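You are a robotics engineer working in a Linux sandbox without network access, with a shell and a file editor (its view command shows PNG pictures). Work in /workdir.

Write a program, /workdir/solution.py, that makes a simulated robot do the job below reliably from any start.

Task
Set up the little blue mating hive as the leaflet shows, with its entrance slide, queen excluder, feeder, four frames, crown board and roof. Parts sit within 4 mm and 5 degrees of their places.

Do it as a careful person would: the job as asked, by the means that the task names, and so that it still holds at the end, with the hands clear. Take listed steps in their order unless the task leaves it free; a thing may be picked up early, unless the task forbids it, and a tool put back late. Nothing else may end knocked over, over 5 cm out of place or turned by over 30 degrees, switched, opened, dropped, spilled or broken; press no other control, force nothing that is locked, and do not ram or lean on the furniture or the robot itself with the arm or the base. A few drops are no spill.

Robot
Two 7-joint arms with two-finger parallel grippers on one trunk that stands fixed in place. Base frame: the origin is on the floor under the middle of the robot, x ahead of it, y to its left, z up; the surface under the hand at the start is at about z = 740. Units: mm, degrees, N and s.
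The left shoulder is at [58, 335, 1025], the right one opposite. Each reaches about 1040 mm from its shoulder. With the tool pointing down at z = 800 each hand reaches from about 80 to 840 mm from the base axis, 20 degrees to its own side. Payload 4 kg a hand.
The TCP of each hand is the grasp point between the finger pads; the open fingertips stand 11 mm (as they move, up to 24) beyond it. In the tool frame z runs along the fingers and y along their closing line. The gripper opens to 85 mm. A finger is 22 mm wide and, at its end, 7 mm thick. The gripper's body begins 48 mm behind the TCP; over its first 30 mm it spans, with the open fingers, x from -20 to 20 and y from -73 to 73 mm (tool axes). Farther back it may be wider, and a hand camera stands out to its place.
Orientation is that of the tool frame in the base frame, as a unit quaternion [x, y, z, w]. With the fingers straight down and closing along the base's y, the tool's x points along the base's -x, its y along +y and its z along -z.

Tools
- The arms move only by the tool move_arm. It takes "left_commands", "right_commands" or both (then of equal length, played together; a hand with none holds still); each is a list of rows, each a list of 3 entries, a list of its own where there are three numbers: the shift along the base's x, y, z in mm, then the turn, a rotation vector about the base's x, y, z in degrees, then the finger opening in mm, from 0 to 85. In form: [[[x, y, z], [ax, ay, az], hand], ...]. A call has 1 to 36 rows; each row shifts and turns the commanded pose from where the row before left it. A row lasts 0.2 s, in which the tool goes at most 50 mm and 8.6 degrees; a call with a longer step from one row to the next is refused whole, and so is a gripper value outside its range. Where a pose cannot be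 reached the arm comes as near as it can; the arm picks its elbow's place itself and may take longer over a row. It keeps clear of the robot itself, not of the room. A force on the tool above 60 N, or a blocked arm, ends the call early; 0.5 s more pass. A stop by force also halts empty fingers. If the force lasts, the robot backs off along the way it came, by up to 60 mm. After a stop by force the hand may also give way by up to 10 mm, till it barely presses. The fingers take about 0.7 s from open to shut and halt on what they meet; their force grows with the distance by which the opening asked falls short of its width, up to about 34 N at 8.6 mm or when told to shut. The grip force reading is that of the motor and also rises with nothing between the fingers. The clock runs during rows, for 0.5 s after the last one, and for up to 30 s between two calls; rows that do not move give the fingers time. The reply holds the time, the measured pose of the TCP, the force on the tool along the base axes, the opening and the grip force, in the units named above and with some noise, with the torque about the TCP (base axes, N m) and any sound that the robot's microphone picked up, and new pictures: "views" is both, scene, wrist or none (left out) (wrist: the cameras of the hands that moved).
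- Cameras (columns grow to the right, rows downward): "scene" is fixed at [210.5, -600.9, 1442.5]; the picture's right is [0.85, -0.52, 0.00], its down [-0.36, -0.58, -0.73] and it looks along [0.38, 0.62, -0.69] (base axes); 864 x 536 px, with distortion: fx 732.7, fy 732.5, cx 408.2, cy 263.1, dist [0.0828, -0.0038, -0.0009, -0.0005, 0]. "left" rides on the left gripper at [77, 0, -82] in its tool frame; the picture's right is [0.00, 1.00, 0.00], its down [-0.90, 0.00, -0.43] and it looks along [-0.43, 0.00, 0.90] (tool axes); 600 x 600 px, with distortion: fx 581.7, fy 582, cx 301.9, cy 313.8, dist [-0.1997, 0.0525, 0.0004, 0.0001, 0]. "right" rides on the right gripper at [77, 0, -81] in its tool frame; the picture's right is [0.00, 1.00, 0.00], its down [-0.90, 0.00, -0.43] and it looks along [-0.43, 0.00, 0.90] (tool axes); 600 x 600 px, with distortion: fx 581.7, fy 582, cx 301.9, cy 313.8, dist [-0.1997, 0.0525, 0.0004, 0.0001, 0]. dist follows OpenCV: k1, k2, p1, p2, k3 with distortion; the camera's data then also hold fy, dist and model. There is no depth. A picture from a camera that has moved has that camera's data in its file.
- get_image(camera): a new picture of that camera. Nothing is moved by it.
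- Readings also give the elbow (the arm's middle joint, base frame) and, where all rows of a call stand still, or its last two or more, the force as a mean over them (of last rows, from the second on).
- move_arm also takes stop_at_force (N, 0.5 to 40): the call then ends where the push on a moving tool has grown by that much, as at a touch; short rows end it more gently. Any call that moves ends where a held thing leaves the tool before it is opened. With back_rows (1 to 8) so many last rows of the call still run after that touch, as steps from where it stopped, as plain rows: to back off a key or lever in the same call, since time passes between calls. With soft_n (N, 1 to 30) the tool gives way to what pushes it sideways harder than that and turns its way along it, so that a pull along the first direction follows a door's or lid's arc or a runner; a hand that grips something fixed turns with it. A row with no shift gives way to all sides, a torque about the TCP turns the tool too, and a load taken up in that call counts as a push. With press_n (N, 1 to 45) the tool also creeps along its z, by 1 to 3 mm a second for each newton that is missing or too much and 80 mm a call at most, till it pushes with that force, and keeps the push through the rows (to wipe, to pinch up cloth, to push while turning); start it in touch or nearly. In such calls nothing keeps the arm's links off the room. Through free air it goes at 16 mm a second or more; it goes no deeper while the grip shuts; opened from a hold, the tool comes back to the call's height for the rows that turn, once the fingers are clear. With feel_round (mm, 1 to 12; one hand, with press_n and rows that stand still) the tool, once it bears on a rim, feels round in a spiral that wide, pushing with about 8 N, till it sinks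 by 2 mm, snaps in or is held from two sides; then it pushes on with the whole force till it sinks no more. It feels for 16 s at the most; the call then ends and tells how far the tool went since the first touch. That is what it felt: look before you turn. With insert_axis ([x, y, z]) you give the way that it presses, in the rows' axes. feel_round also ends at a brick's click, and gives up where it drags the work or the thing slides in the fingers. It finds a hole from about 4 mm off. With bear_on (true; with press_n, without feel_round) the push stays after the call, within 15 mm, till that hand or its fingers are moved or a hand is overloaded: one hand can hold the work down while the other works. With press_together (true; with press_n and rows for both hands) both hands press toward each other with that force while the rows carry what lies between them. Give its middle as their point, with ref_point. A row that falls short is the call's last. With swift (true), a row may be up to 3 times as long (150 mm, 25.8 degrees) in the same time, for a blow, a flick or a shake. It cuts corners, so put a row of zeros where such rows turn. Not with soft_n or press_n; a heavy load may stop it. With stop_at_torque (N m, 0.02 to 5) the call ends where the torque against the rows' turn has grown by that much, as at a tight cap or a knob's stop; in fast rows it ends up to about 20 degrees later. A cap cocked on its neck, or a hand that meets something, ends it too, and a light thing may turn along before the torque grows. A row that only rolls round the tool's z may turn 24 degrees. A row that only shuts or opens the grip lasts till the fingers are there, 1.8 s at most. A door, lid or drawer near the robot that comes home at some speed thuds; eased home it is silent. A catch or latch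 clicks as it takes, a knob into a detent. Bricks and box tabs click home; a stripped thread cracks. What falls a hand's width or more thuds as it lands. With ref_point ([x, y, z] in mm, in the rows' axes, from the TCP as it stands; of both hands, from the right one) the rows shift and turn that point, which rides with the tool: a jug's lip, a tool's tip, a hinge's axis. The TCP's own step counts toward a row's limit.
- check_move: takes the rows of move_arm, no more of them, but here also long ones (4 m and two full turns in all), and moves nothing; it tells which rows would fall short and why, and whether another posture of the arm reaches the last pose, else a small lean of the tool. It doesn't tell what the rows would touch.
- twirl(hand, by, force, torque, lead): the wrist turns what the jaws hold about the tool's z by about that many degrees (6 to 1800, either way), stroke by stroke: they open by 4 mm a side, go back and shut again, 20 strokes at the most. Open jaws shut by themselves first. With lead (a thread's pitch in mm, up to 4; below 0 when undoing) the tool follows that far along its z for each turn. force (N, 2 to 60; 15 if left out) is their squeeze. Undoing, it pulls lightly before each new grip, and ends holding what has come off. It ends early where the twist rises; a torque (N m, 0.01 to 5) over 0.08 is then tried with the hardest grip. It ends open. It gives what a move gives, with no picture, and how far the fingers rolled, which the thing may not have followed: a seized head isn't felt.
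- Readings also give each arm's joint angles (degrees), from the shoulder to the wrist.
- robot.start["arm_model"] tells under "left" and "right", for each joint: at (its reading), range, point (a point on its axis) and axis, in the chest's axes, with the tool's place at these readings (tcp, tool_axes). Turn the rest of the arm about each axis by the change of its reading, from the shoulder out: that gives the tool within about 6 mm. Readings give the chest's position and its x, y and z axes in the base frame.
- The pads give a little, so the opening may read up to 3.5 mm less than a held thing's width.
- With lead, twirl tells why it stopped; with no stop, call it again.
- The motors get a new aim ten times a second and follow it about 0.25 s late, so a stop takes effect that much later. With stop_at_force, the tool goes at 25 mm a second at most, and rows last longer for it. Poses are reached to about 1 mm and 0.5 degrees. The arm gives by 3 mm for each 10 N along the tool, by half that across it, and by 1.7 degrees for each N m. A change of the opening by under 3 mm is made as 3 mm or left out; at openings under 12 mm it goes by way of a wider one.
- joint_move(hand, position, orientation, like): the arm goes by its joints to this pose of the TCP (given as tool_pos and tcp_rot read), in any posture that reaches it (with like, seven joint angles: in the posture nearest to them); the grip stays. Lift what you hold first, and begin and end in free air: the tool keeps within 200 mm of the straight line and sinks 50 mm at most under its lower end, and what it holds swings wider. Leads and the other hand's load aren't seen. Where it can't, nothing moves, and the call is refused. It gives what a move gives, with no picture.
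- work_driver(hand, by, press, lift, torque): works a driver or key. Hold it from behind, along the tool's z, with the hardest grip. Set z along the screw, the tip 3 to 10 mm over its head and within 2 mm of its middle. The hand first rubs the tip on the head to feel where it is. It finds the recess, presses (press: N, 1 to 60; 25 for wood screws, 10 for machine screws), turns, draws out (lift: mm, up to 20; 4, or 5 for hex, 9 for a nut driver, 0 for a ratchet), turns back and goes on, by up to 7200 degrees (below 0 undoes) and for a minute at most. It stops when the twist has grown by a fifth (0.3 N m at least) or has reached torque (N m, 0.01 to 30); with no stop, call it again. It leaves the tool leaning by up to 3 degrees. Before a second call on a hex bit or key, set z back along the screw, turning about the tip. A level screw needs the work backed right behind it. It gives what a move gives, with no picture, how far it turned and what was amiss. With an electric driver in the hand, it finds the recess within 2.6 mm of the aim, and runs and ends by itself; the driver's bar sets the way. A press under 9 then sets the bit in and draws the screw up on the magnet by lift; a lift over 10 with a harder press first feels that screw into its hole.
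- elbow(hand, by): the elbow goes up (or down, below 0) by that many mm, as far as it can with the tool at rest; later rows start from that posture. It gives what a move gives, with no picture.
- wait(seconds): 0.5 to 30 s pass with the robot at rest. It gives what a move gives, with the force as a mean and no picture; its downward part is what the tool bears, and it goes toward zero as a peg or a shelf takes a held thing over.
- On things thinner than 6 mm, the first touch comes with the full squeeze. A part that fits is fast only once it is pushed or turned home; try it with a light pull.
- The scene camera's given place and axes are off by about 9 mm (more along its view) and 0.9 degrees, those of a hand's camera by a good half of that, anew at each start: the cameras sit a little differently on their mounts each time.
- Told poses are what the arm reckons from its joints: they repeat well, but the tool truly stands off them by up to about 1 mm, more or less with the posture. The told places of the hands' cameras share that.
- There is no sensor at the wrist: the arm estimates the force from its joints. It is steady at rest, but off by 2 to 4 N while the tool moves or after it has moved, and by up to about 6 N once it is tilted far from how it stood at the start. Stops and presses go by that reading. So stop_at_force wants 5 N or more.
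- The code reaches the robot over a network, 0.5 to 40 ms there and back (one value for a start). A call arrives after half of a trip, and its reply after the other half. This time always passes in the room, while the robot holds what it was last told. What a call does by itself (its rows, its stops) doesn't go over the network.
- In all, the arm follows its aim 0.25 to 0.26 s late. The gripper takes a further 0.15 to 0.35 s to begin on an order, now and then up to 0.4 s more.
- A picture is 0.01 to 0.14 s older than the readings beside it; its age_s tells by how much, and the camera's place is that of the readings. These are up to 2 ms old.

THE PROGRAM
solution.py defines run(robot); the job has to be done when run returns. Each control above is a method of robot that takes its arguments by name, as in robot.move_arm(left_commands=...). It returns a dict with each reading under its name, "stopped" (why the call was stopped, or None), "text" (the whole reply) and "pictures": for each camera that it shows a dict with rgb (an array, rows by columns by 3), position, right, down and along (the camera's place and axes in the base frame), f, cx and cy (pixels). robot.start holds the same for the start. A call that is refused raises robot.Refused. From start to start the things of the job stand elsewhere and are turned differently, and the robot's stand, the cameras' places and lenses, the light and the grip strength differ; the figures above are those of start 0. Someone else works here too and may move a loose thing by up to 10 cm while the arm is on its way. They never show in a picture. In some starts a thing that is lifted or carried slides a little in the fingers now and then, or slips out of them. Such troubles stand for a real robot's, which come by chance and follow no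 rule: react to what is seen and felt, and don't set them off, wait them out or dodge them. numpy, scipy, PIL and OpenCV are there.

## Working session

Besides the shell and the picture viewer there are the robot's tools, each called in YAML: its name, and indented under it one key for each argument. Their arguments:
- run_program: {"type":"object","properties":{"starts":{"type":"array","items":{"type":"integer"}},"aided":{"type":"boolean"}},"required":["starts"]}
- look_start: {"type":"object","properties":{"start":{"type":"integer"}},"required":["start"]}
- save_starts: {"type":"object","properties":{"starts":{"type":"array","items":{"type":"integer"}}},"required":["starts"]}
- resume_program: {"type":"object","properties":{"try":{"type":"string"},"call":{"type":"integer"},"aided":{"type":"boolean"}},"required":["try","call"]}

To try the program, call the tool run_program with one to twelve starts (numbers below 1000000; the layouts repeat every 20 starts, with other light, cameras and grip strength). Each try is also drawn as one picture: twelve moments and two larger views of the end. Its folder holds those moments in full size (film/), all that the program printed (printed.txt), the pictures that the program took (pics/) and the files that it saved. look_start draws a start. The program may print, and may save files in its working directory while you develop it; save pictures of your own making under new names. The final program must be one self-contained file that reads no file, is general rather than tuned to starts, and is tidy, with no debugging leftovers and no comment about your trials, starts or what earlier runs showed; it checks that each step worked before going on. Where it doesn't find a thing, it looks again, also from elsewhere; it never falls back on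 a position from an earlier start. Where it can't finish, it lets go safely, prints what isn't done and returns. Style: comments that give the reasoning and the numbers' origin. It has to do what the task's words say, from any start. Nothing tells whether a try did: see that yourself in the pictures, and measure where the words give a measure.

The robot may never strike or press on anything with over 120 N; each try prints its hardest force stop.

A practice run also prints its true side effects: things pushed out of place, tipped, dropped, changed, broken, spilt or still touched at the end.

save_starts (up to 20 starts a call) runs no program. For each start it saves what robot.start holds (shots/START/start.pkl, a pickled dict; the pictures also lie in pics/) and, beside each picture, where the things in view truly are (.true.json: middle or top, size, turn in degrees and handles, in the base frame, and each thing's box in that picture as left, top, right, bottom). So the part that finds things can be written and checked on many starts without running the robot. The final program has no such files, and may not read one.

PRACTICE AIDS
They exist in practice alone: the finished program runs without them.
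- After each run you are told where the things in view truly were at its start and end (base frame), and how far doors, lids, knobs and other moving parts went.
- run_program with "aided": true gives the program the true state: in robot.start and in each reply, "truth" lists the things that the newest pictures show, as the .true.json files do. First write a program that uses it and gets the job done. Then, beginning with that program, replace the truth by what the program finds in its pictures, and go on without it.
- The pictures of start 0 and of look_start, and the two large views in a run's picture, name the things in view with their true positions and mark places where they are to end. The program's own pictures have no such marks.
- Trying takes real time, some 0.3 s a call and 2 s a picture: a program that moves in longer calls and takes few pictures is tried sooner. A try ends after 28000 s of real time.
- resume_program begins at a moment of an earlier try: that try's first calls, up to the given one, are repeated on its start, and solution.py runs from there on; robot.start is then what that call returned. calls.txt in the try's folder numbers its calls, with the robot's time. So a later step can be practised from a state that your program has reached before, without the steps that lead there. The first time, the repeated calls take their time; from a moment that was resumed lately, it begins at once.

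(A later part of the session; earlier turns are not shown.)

View /workdir/tmp/scenes0.png

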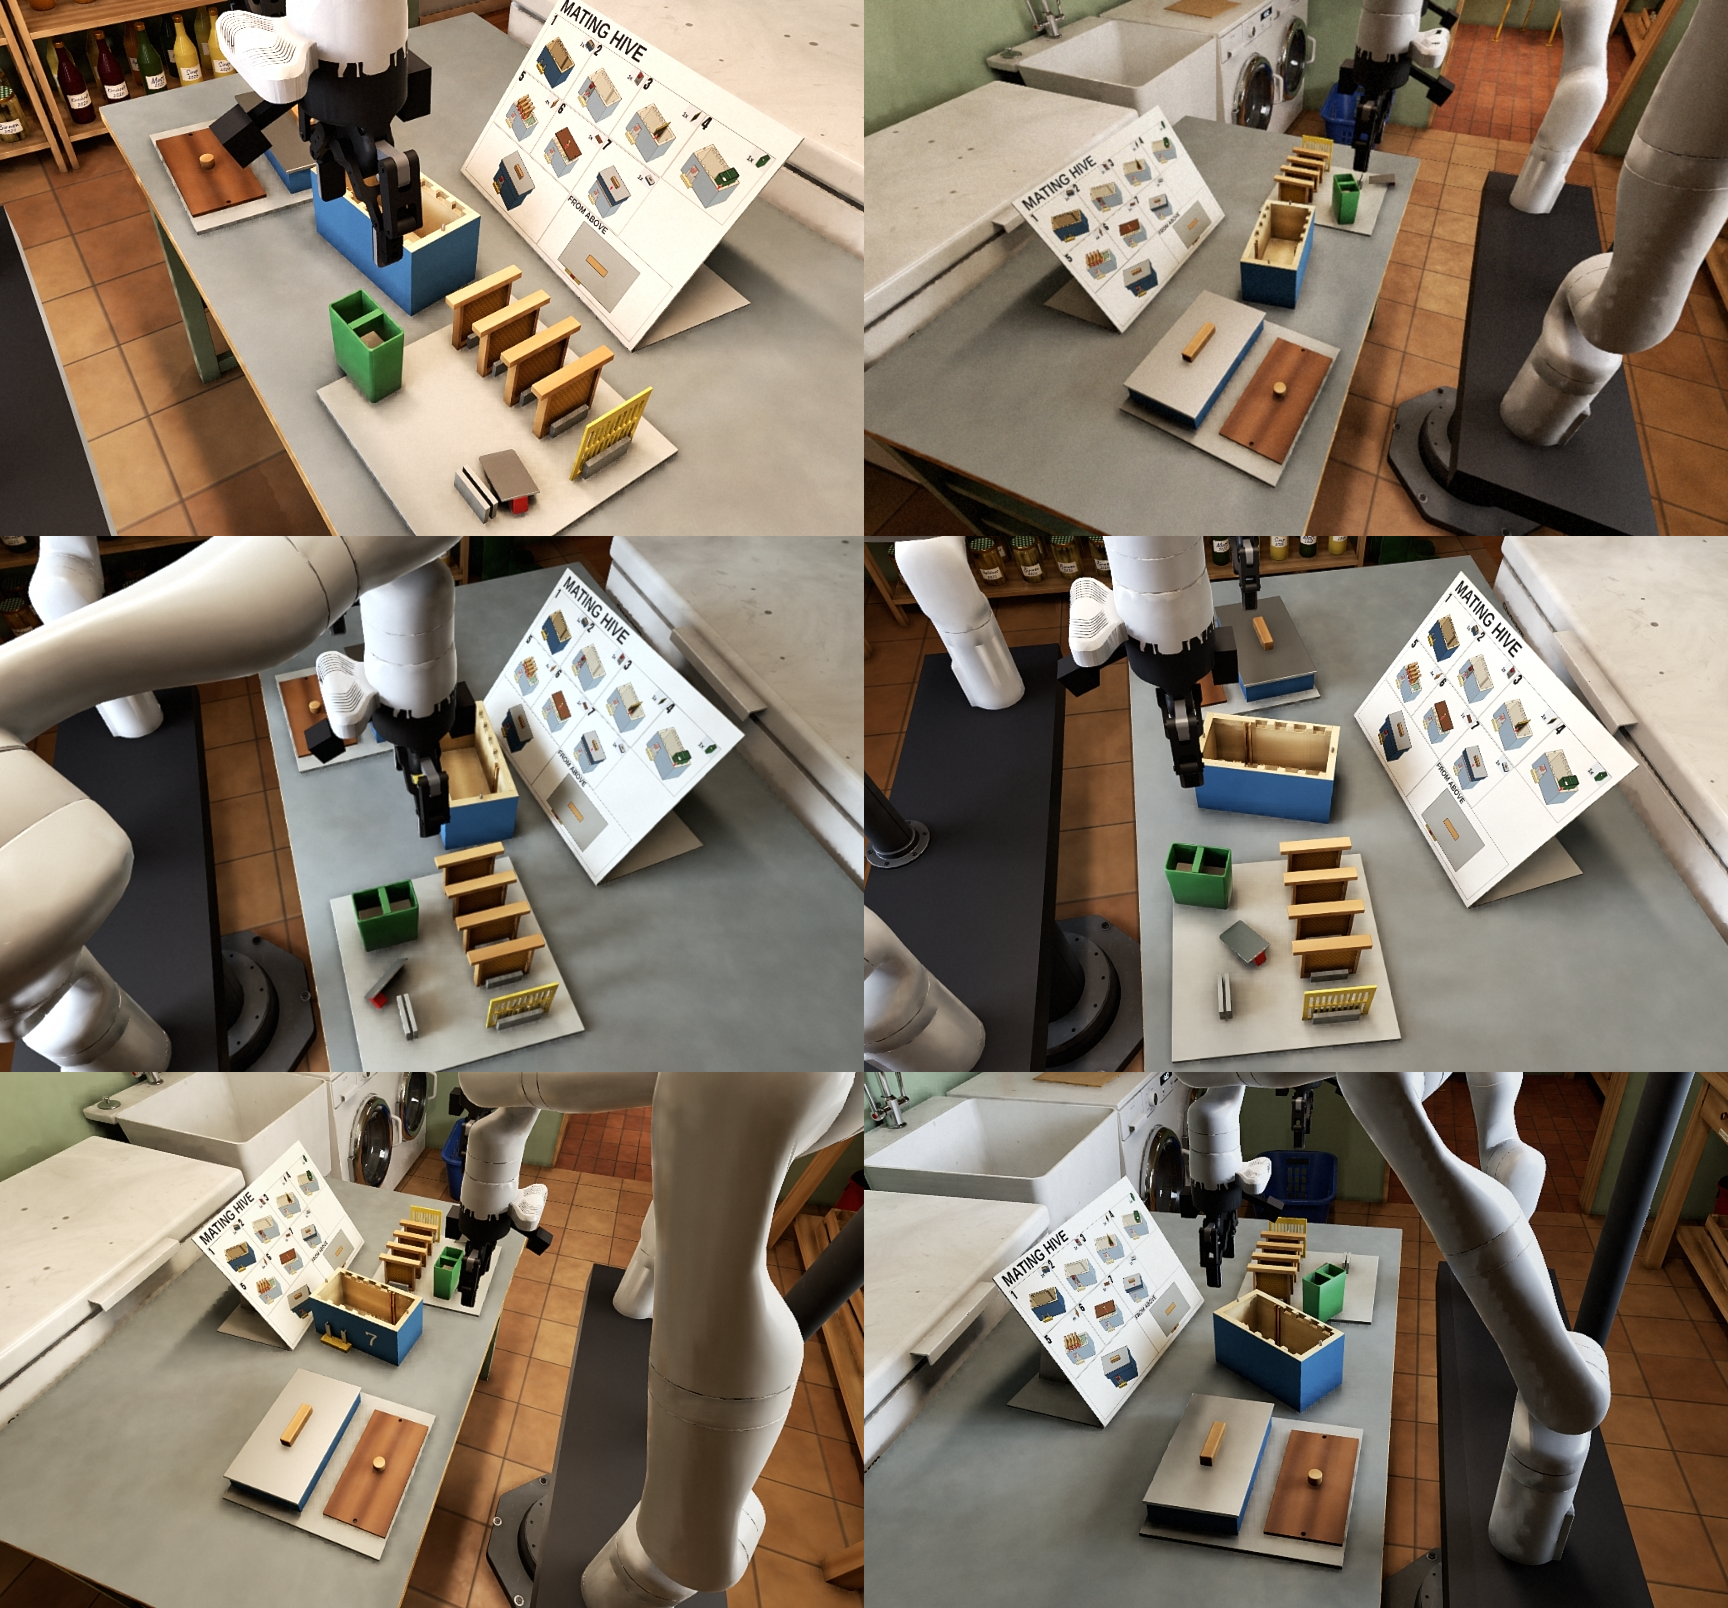

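View /workdir/tmp/scenes6.png

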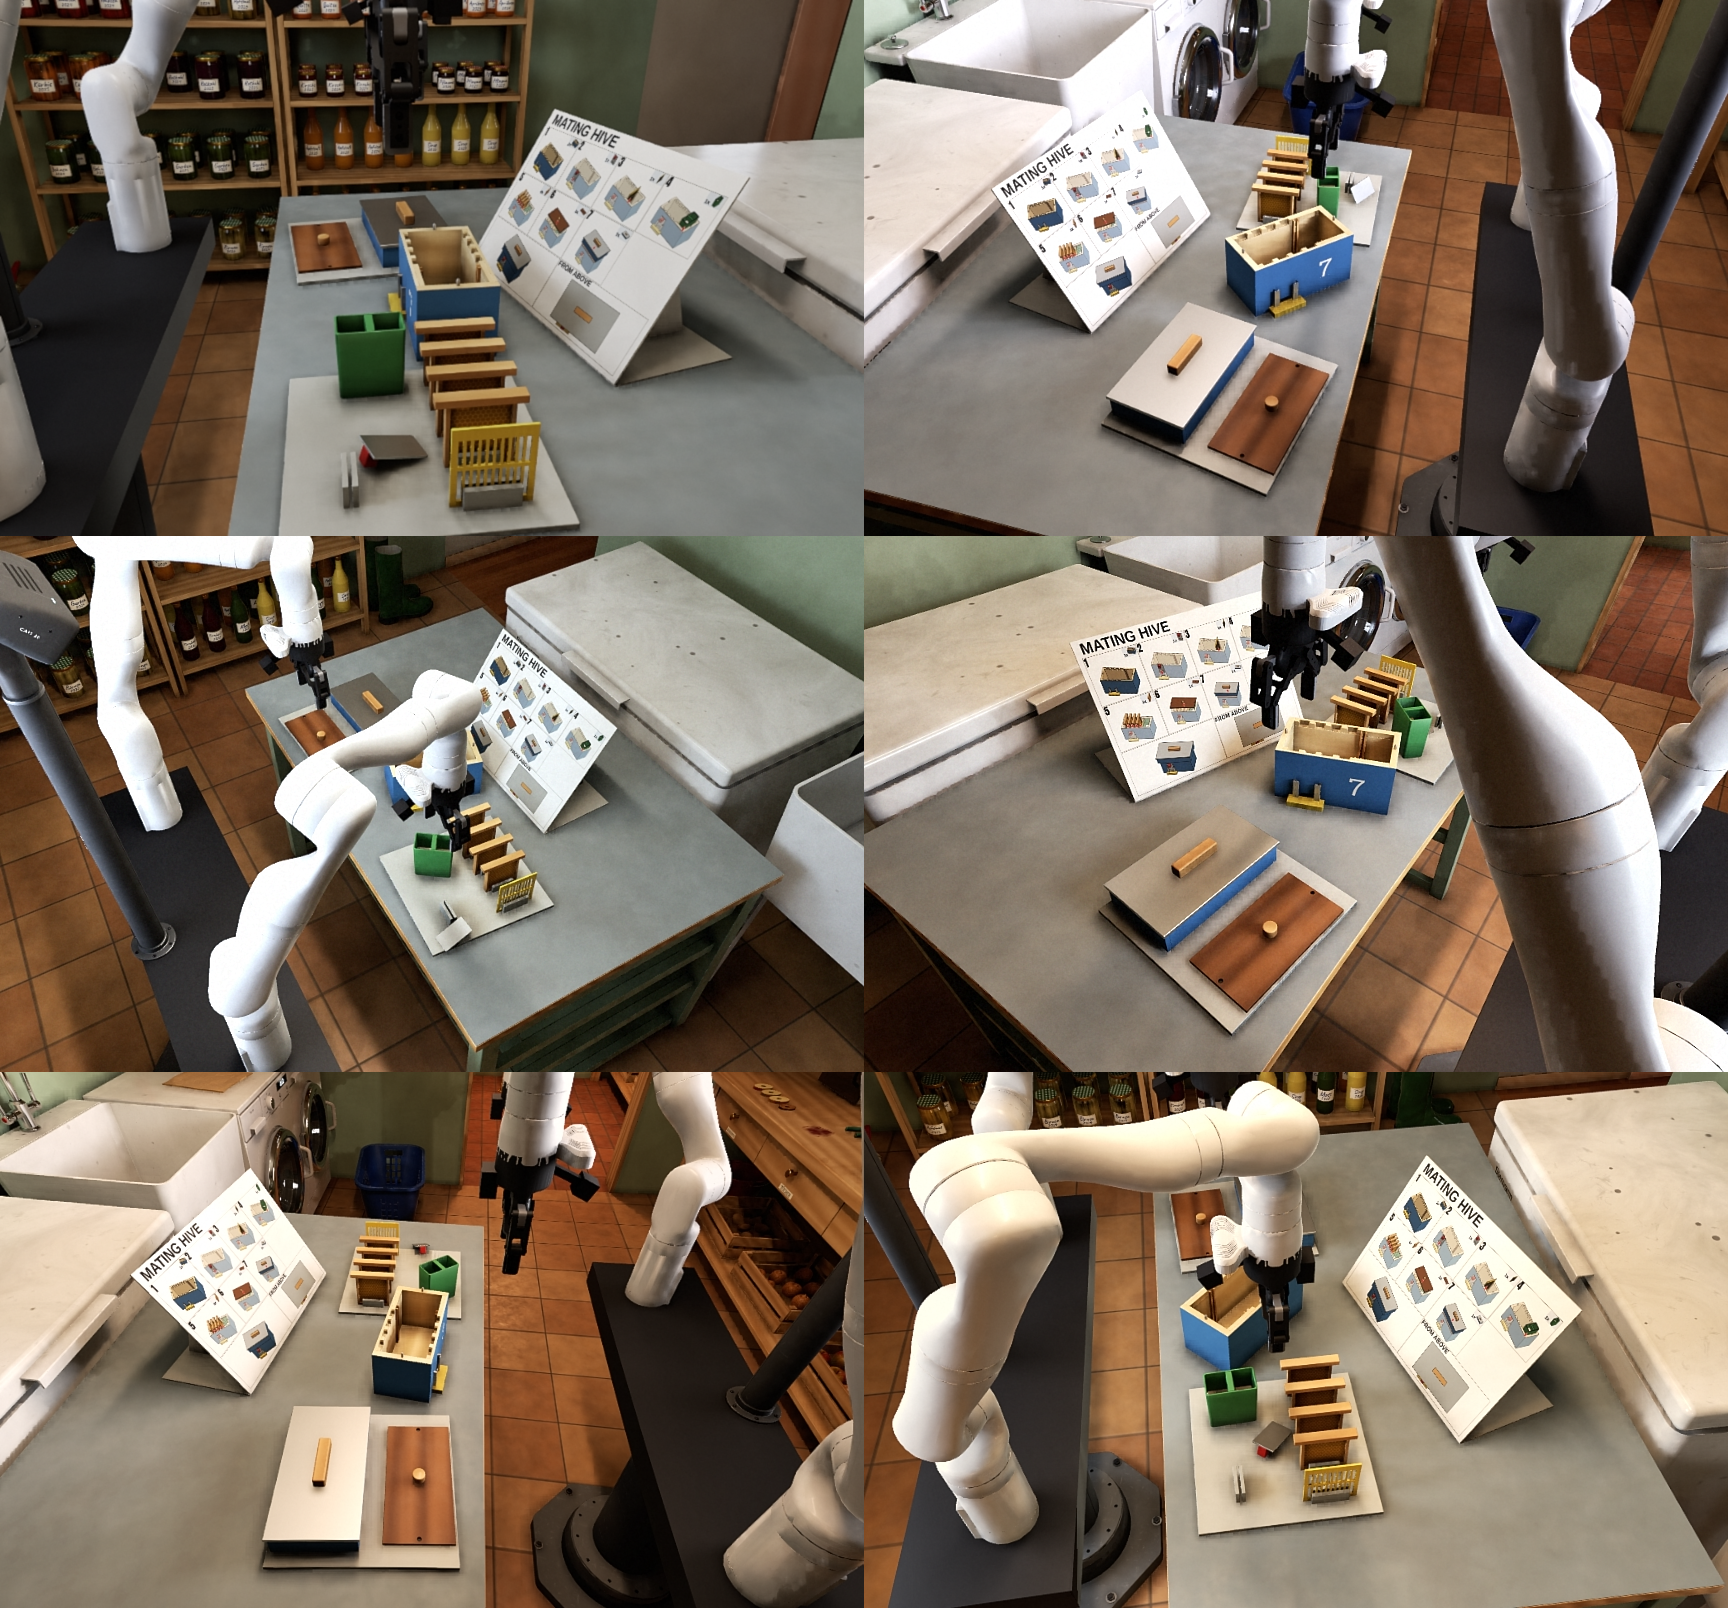

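View /workdir/tmp/scenes12.png

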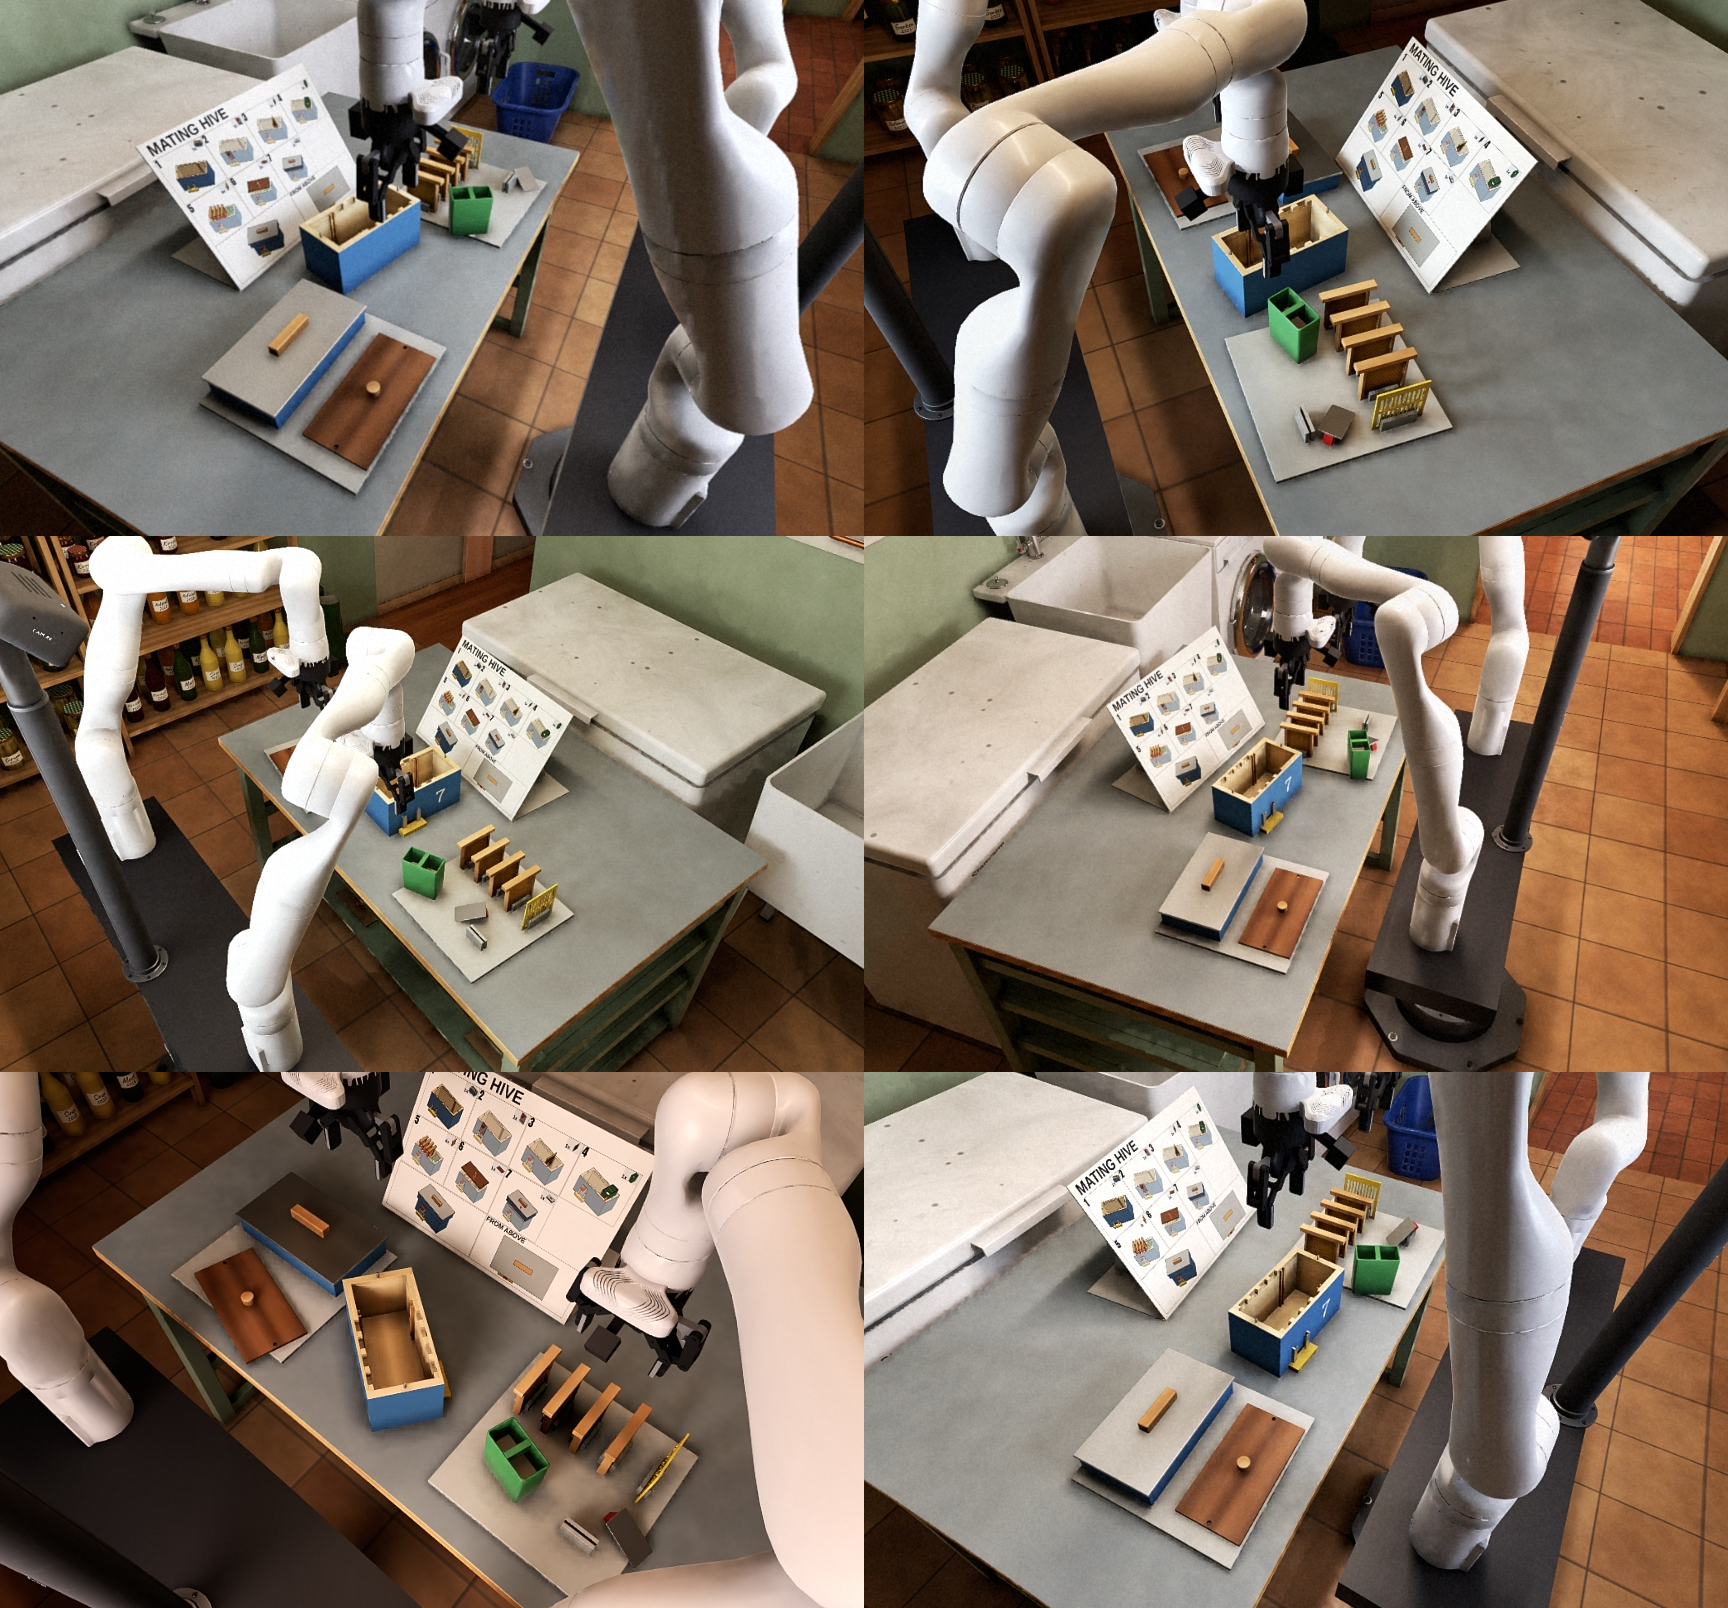

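```bash
cd /workdir; mkdir -p dev; cat > dev/xlib.py <<'E'
import numpy as np, pickle, cv2, os
from scipy.spatial.transform import Rotation as Rot
def unit(v):
    v=np.asarray(v,float); return v/np.linalg.norm(v)
def down(yaw):
    return Rot.from_euler('z',yaw,degrees=True).as_matrix()@np.diag([-1.,1,-1])
CAM_P=np.array([77,0,-82.]); 
a=np.radians(25.45)
CAM_R=np.array([[0,1,0],[-np.cos(a),0,-np.sin(a)],[-np.sin(a),0,np.cos(a)]]).T
class X:
    def __init__(s,robot):
        s.r=robot; s.last=robot.start; s.n=0; s.log=[]
        s.open={h:85. for h in('left','right')}
    def pose(s,h):
        return np.array(s.last[h+'_tool_pos'],float),Rot.from_quat(s.last[h+'_tcp_rot']).as_matrix()
    def rows(s,h,p,R,op,speed=45,turn=8):
        p0,R0=s.pose(h)
        d=np.asarray(p,float)-p0; w=Rot.from_matrix(R@R0.T).as_rotvec(degrees=True)
        n=int(max(1,np.ceil(np.linalg.norm(d)/speed),np.ceil(np.linalg.norm(w)/turn)))
        return [[(d/n).tolist(),(w/n).tolist(),op]]*n
    def go(s,h,p,R,op=None,speed=45,turn=8,**kw):
        if op is not None: s.open[h]=op
        rows=s.rows(h,p,R,s.open[h],speed,turn)
        for i in range(0,len(rows),36):
            s.last=s.r.move_arm(**{h+'_commands':rows[i:i+36]},**kw)
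            if s.last['stopped']: print('stopped',s.last['stopped']); break
        q,Q=s.pose(h)
        e=np.linalg.norm(q-p); a=np.degrees(Rot.from_matrix(Q@R.T).magnitude())
        if e>1.5 or a>1: print('go err',h,np.round(p),round(e,1),round(a,1),s.last[h+'_joint angles'])
        return s.last
    def look(s,h,target,along,dist,up=(1,0,0),tag=''):
        along=unit(along); dn=np.asarray(up,float); dn=unit(dn-along*(dn@along)); rt=np.cross(dn,along)
        Rc=np.stack([rt,dn,along],1); R=Rc@CAM_R.T
        p=np.asarray(target,float)-along*dist-R@CAM_P
        s.go(h,p,R)
        return s.snap(h,tag)
    def snap(s,h,tag=''):
        r=s.r.get_image(camera=h)
        pic=dict(r['pictures'][h]); pic['tag']=tag; pic['cam']=h
        for k in ('left','right'):
            pic[k+'_pose']=s.pose(k)
        pic['truth']=r.get('truth')
        s.log.append(pic)
        pickle.dump(s.log,open('log.pkl','wb'))
        return pic
E
cat > solution.py <<'E'
import sys; sys.path.insert(0,'/workdir/dev')
from xlib import *
def run(robot):
    x=X(robot)
    import os; print(os.getcwd())
    T={t['name']:t for t in robot.start['truth']} if isinstance(robot.start['truth'],list) else robot.start['truth']
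    print(robot.start['truth'])
    x.go('left',[400,400,1100],down(0))
    # leaflet in start 6: [808,-8,873] yaw -76
    c=np.array([808,-8,873.]); a=np.radians(-76); ax=np.array([np.cos(a),np.sin(a),0]); n=np.array([-np.sin(a),np.cos(a),0])
    al=unit(n*0.75+np.array([0,0,-0.66])); upv=unit(n*0.57+np.array([0,0,0.82]))
    x.go('right',[468,-200,1100],down(0))
    r=x.look('right',c,al,480,up=upv,tag='leaf')
    print(x.last['text'])
    for v in (70,-60):
        for u in (130,0,-130):
            x.look('right',c+ax*u+upv*v,al,230,up=upv,tag='leaf')
    x.go('right',[468,-200,1100],down(0))
E
```

```text
(no output)
```

run_program:
  starts: [6]
  aided: true

```text
start 6: the program ran to its end; ended at 20 s after 17 calls; force stops 0; side effects: none; picture: runs/003_start6/film.png
truly, at the start (base frame, mm): mating hive middle [567.0, -38.0, 801.0], turned -90.0 degrees; entrance slide middle [467.0, -341.0, 752.0], turned -70.0 degrees; queen excluder middle [560.0, -421.0, 796.0], turned -90.0 degrees; fondant feeder middle [454.0, -209.0, 796.0], turned -90.0 degrees; foundation frame middle [560.0, -210.0, 792.0], turned -90.0 degrees; foundation frame middle [560.0, -260.0, 792.0], turned -90.0 degrees; foundation frame middle [560.0, -310.0, 792.0], turned -90.0 degrees; foundation frame middle [560.0, -360.0, 792.0], turned -90.0 degrees; crown board middle [398.0, 254.0, 759.0], turned -84.0 degrees; hive roof middle [555.0, 269.0, 781.0], turned -84.0 degrees; mating hive leaflet middle [808.0, -8.0, 873.0], turned -76.0 degrees; mating hive fittings board middle [495.0, -315.0, 758.0], turned -90.0 degrees; mating hive parts board middle [483.0, 262.0, 744.0], turned -84.0 degrees
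truly, at the end (base frame, mm): mating hive middle [567.0, -38.0, 801.0], turned -90.0 degrees; entrance slide middle [467.0, -341.0, 752.0], turned -70.0 degrees; queen excluder middle [560.0, -421.0, 796.0], turned -90.0 degrees; fondant feeder middle [454.0, -209.0, 796.0], turned -90.0 degrees; foundation frame middle [560.0, -210.0, 792.0], turned -90.0 degrees; foundation frame middle [560.0, -260.0, 792.0], turned -90.0 degrees; foundation frame middle [560.0, -310.0, 792.0], turned -90.0 degrees; foundation frame middle [560.0, -360.0, 792.0], turned -90.0 degrees; crown board middle [398.0, 254.0, 759.0], turned -84.0 degrees; hive roof middle [555.0, 269.0, 781.0], turned -84.0 degrees; mating hive fittings board middle [495.0, -315.0, 758.0], turned -90.0 degrees; mating hive parts board middle [483.0, 262.0, 744.0], turned -84.0 degrees
[3.0, 86.0, 97.0], 'yaw': -90.0, 'tilt': 1, 'foot_top_z': [748.0, 845.0]}, {'name': 'fondant feeder', 'centre': [454.0, -209.0, 796.0], 'size': [47.0, 85.0, 96.0], 'yaw': -90.0, 'tilt': 0, 'foot_top_z': [748.0, 844.0]}, {'name': 'foundation frame', 'centre': [560.0, -210.0, 792.0], 'size': [16.0, 100.0, 89.0], 'yaw': -90.0, 'tilt': 0, 'foot_top_z': [748.0, 837.0]}, {'name': 'foundation frame', 'centre': [560.0, -260.0, 792.0], 'size': [16.0, 100.0, 89.0], 'yaw': -90.0, 'tilt': 0, 'foot_top_z': [748.0, 837.0]}, {'name': 'foundation frame', 'centre': [560.0, -310.0, 792.0], 'size': [16.0, 100.0, 89.0], 'yaw': -90.0, 'tilt': 0, 'foot_top_z': [748.0, 837.0]}, {'name': 'foundation frame', 'centre': [560.0, -360.0, 792.0], 'size': [16.0, 100.0, 89.0], 'yaw': -90.0, 'tilt': 0, 'foot_top_z': [748.0, 837.0]}, {'name': 'crown board', 'centre': [398.0, 254.0, 759.0], 'size': [216.0, 112.0, 23.0], 'yaw': -84.0, 'tilt': 0, 'foot_top_z':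 [748.0, 771.0]}, {'name': 'hive roof', 'centre': [555.0, 269.0, 781.0], 'size': [244.0, 140.0, 66.0], 'yaw': -84.0, 'tilt': 0, 'foot_top_z': [748.0, 814.0]}, {'name': 'mating hive leaflet', 'centre': [808.0, -8.0, 873.0], 'size': [420.0, 193.0, 265.0], 'yaw': -76.0, 'tilt': 0, 'foot_top_z': [740.0, 1005.0]}, {'name': 'mating hive fittings board', 'centre': [495.0, -315.0, 758.0], 'size': [280.0, 290.0, 36.0], 'yaw': -90.0, 'tilt': 0, 'foot_top_z': [740.0, 776.0]}, {'name': 'mating hive parts board', 'centre': [483.0, 262.0, 744.0], 'size': [280.0, 290.0, 8.0], 'yaw': -84.0, 'tilt': 0, 'foot_top_z': [740.0, 748.0]}]
time: 6.7
left_tool_pos: [399.5, 400.2, 1100.0]
left_tcp_rot: [0.0, 1.0, 0.0, 0.0]
left_force: [0.4, -0.3, -0.8]
left_moment: [0.15, -0.04, -0.02]
left_opening: 85.2
left_finger_force: 0.1
left_joint angles: [-69.4, 15.4, -73.5, 90.1, 14.8, 85.6, 175.3]
left_elbow: [88.1, 432.0, 1432.1]
right_tool_pos: [557.9, -69.9, 1145.2]
right_tcp_rot: [-0.123, 0.972, 0.024, 0.199]
right_force: [1.4, 0.1, 0.7]
right_moment: [-0.16, 0.04, 0.18]
right_opening: 85.2
right_finger_force: 0.1
right_joint angles: [74.1, 30.6, 78.2, 72.7, -34.8, 76.4, -168.4]
right_elbow: [129.9, -122.0, 1384.0]
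right joints allow a turn about the tool's z of: [20.0, -360.0]
chest position: [-0.1, -0.0, 1024.7]
chest axes: [[1.0, 0.0001, 0.0001], [-0.0001, 1.0, 0.0], [-0.0001, 0.0, 1.0]]
go err right [ 779.  -15. 1037.] 24.7 0.5 [35.5, 65.1, 94.7, 24.1, -85.8, 91.0, -175.5]
go err right [ 748.  111. 1037.] 143.9 0.8 [37.1, 66.3, 100.5, 25.4, -90.8, 92.0, -175.3]
```

```bash
cd /workdir; ls -R runs/003_start6 | head -50; head -c 300 runs/003_start6/printed.txt; echo; cat runs/003_start6/calls.txt | cut -c1-200 | head; cat > dev/sheet.py <<'E'
import sys,cv2,numpy as np,glob
out=sys.argv[1]; cols=int(sys.argv[2]); sc=float(sys.argv[3]); fs=sys.argv[4:]
ims=[cv2.imread(f) for f in fs]
h=max(i.shape[0] for i in ims); w=max(i.shape[1] for i in ims)
o=[]
for f,i in zip(fs,ims):
    c=np.zeros((h,w,3),np.uint8); c[:i.shape[0],:i.shape[1]]=i
    c=cv2.resize(c,None,fx=sc,fy=sc,interpolation=cv2.INTER_AREA if sc<1 else cv2.INTER_CUBIC)
    cv2.putText(c,f.split('/')[-1][:-4],(3,14),0,0.45,(0,255,0),1); o.append(c)
while len(o)%cols: o.append(o[0]*0)
cv2.imwrite(out,np.vstack([np.hstack(o[i:i+cols]) for i in range(0,len(o),cols)]))
E
python3 dev/sheet.py tmp/a.png 3 1 $(ls runs/003_start6/pics/*right.png | tail -7 | head -6)
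```

```text
runs/003_start6:
calls.txt
film
film.png
log.pkl
pics
printed.txt
solution.py

runs/003_start6/film:
00_0s.png
01_0s.png
02_5s.png
03_5s.png
04_5s.png
05_12s.png
06_12s.png
07_17s.png
08_17s.png
09_17s.png
10_20s.png
11_20s.png

runs/003_start6/pics:
000_left.json
000_left.png
000_right.json
000_right.png
000_scene.json
000_scene.png
005_right.json
005_right.png
007_right.json
007_right.png
010_right.json
010_right.png
012_right.json
012_right.png
014_right.json
014_right.png
016_right.json
016_right.png
018_right.json
018_right.png
/workdir/runs/003_start6
[{'name': 'mating hive', 'centre': [567.0, -38.0, 801.0], 'size': [216.0, 134.0, 122.0], 'yaw': -90.0, 'tilt': 0, 'foot_top_z': [740.0, 862.0]}, {'name': 'entrance slide', 'centre': [467.0, -341.0, 752.0], 'size': [40.0, 22.0, 70.0], 'yaw': -70.0, 'tilt': 70, 'foot_top_z': [
1 3.0 s move_arm
2 5.1 s move_arm
3 6.7 s move_arm
4 6.7 s get_image
5 8.8 s move_arm
6 8.9 s get_image
7 12.4 s move_arm
8 12.4 s get_image
9 13.3 s move_arm
10 13.4 s get_image
```

View /workdir/tmp/a.png

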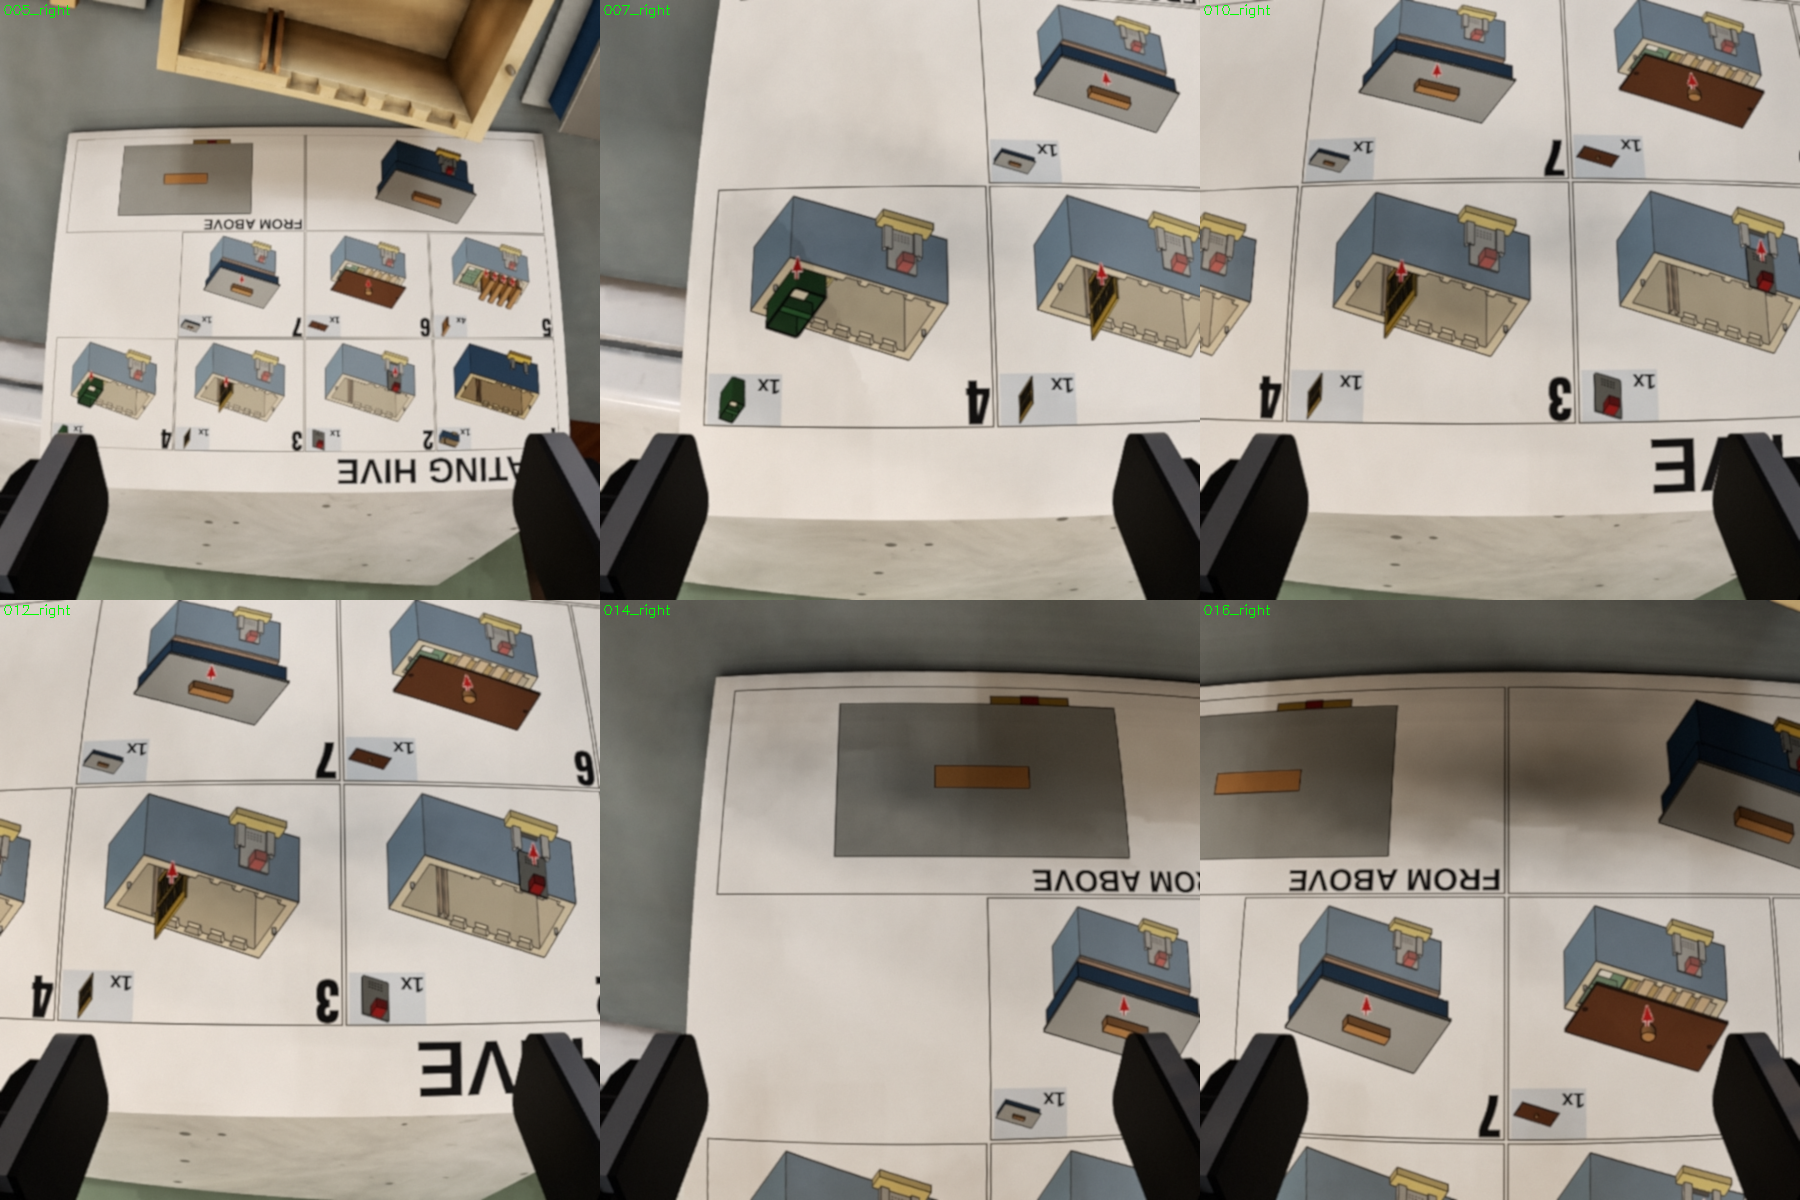

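```bash
cd /workdir; cat > solution.py <<'E'
import sys; sys.path.insert(0,'/workdir/dev')
from xlib import *
def run(robot):
    x=X(robot)
    x.go('left',[400,420,1100],down(0))
    h='right'
    x.go(h,[450,-200,1100],down(0))
    H=np.array([578,-38,850.])
    x.look(h,H,[0,0,-1],300,tag='hive top')
    x.look(h,H+[0,60,0],[0,0,-1],200,tag='hive top L')
    x.look(h,H+[0,-60,0],[0,0,-1],200,tag='hive top R')
    x.look(h,H+[0,0,-30],[0.6,0,-0.8],280,tag='hive')
    E=np.array([515,12,775.])
    x.look(h,E,[0.3,0,-0.95],220,tag='ent')
    x.look(h,E,[0.7,0,-0.7],190,tag='ent')
    x.look(h,E,[0.9,0,-0.45],190,up=(0,0,1),tag='ent')
    x.look(h,E,[0.7,0.45,-0.6],200,up=(0,0,1),tag='ent')
    x.look(h,E,[0.7,-0.4,-0.6],200,up=(0,0,1),tag='ent')
    x.go(h,[450,-100,1000],down(0))
    x.look(h,[578,-80,820],[0.1,-0.5,-0.8],220,tag='groove')
    x.look(h,[578,-80,820],[-0.4,0,-0.9],220,tag='groove')
    x.look(h,[578,-80,820],[0.4,0,-0.9],220,tag='groove')
    x.go(h,[450,-200,1000],down(0))
    S=np.array([467,-341,760.])
    x.look(h,S,[0,0,-1],190,tag='slide')
    x.look(h,S,[0.8,0,-0.6],190,tag='slide')
    x.look(h,S,[0.9,0.2,-0.35],190,up=(0,0,1),tag='slide')
    x.go(h,[400,-340,950],down(0))
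    x.look(h,S,[0.4,0.7,-0.5],190,up=(0,0,1),tag='slide')
    x.go(h,[400,-340,950],down(0))
    x.look(h,[454,-209,820],[0,0,-1],200,tag='feeder')
    x.look(h,[454,-209,800],[0.8,0,-0.6],220,tag='feeder')
    x.go(h,[450,-340,1000],down(0))
    x.look(h,[560,-310,830],[0,0,-1],280,tag='frames')
    x.look(h,[560,-400,800],[0.6,0,-0.8],230,tag='frames')
    x.look(h,[560,-400,800],[0.1,0.7,-0.7],230,up=(0,0,1),tag='frames')
    x.go(h,[450,-340,1050],down(0))
    x.look(h,[560,-210,800],[0.3,-0.45,-0.8],230,tag='frames')
    x.go(h,[450,-340,1050],down(0))
    h='left'
    x.look(h,[398,254,750],[0,0,-1],300,tag='crown')
    x.look(h,[555,269,800],[0,0,-1],320,tag='roof')
    x.look(h,[555,269,780],[0.7,0,-0.7],320,tag='roof')
    x.look(h,[398,254,750],[0.7,0,-0.7],300,tag='crown')
    x.look(h,[555,300,780],[0.4,-0.7,-0.5],300,up=(0,0,1),tag='roof')
E
```

```text
(no output)
```

run_program:
  starts: [6]

```text
start 6: the program ran to its end; ended at 67 s after 63 calls; force stops 0; side effects: none; picture: runs/004_start6/film.png
truly, at the start (base frame, mm): mating hive middle [567.0, -38.0, 801.0], turned -90.0 degrees; entrance slide middle [467.0, -341.0, 752.0], turned -70.0 degrees; queen excluder middle [560.0, -421.0, 796.0], turned -90.0 degrees; fondant feeder middle [454.0, -209.0, 796.0], turned -90.0 degrees; foundation frame middle [560.0, -210.0, 792.0], turned -90.0 degrees; foundation frame middle [560.0, -260.0, 792.0], turned -90.0 degrees; foundation frame middle [560.0, -310.0, 792.0], turned -90.0 degrees; foundation frame middle [560.0, -360.0, 792.0], turned -90.0 degrees; crown board middle [398.0, 254.0, 759.0], turned -84.0 degrees; hive roof middle [555.0, 269.0, 781.0], turned -84.0 degrees; mating hive leaflet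 middle [808.0, -8.0, 873.0], turned -76.0 degrees; mating hive fittings board middle [495.0, -315.0, 758.0], turned -90.0 degrees; mating hive parts board middle [483.0, 262.0, 744.0], turned -84.0 degrees
truly, at the end (base frame, mm): mating hive middle [567.0, -38.0, 801.0], turned -90.0 degrees; entrance slide middle [467.0, -341.0, 752.0], turned -70.0 degrees; queen excluder middle [560.0, -421.0, 796.0], turned -90.0 degrees; fondant feeder middle [454.0, -209.0, 796.0], turned -90.0 degrees; foundation frame middle [560.0, -210.0, 792.0], turned -90.0 degrees; foundation frame middle [560.0, -260.0, 792.0], turned -90.0 degrees; foundation frame middle [560.0, -310.0, 792.0], turned -90.0 degrees; foundation frame middle [560.0, -360.0, 792.0], turned -90.0 degrees; crown board middle [398.0, 254.0, 759.0], turned -84.0 degrees; hive roof middle [555.0, 269.0, 781.0], turned -84.0 degrees; mating hive parts board middle [483.0, 262.0, 744.0], turned -84.0 degrees; mating hive fittings board middle [495.0, -315.0, 758.0], turned -90.0 degrees
go err right [ 612.  -38. 1043.] 121.9 13.2 [46.2, 49.1, 74.6, 50.5, -48.3, 117.5, -175.4]
go err right [612.  22. 943.] 199.8 13.3 [46.2, 49.8, 74.1, 50.2, -48.8, 116.8, -175.7]
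go err right [612. -98. 943.] 134.4 12.3 [44.9, 51.1, 73.1, 49.3, -49.6, 117.0, -175.9]
go err right [468.  39. 858.] 20.5 23.4 [94.4, 92.8, 116.0, 105.5, -88.1, 87.7, -175.5]
go err right [600. -19. 918.] 104.8 20.4 [60.8, 70.4, 101.0, 57.2, -62.6, 117.5, -175.4]
go err right [655. -80. 909.] 146.0 42.5 [60.1, 70.2, 100.5, 57.0, -63.0, 117.5, -175.2]
go err right [ 421. -341.  837.] 4.5 3.1 [52.1, 50.2, 89.1, 144.6, -93.6, 59.2, -79.8]
go err right [ 403. -355.  821.] 30.3 22.8 [52.1, 50.2, 89.1, 144.6, -93.6, 59.2, -79.8]
go err right [ 400 -340  950] 1.7 0.5 [58.7, 42.4, 99.8, 115.3, -42.9, 77.8, -124.9]
go err right [ 594. -310. 1003.] 8.8 1.7 [10.8, 54.3, 33.1, 36.3, -22.4, 117.3, -170.6]
go err right [ 450 -340 1050] 1.6 0.4 [47.6, 18.0, 66.3, 94.1, -16.9, 78.7, -159.3]
go err right [ 450 -340 1050] 1.9 0.4 [54.5, 36.4, 97.0, 94.3, -36.3, 90.9, -136.3]
go err left [ 589.  269. 1013.] 16.1 0.3 [-1.5, 55.1, -25.7, 34.6, 14.5, 117.8, 165.4]
go err left [286. 254. 911.] 9.6 0.2 [-91.5, 10.8, -123.5, 145.2, 40.3, 29.8, 115.3]
go err left [483. 427. 911.] 35.2 8.3 [-54.3, 106.9, -147.3, 116.2, 82.2, 117.3, 175.4]
```

```bash
cd /workdir; F=($(ls runs/004_start6/pics/*.png | grep -v 000_)); echo ${#F[@]}; python3 dev/sheet.py tmp/a.png 3 1 ${F[@]:0:9};  python3 dev/sheet.py tmp/b.png 3 1 ${F[@]:9:9}; python3 dev/sheet.py tmp/c.png 3 1 ${F[@]:18:9}
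```

```text
27
```

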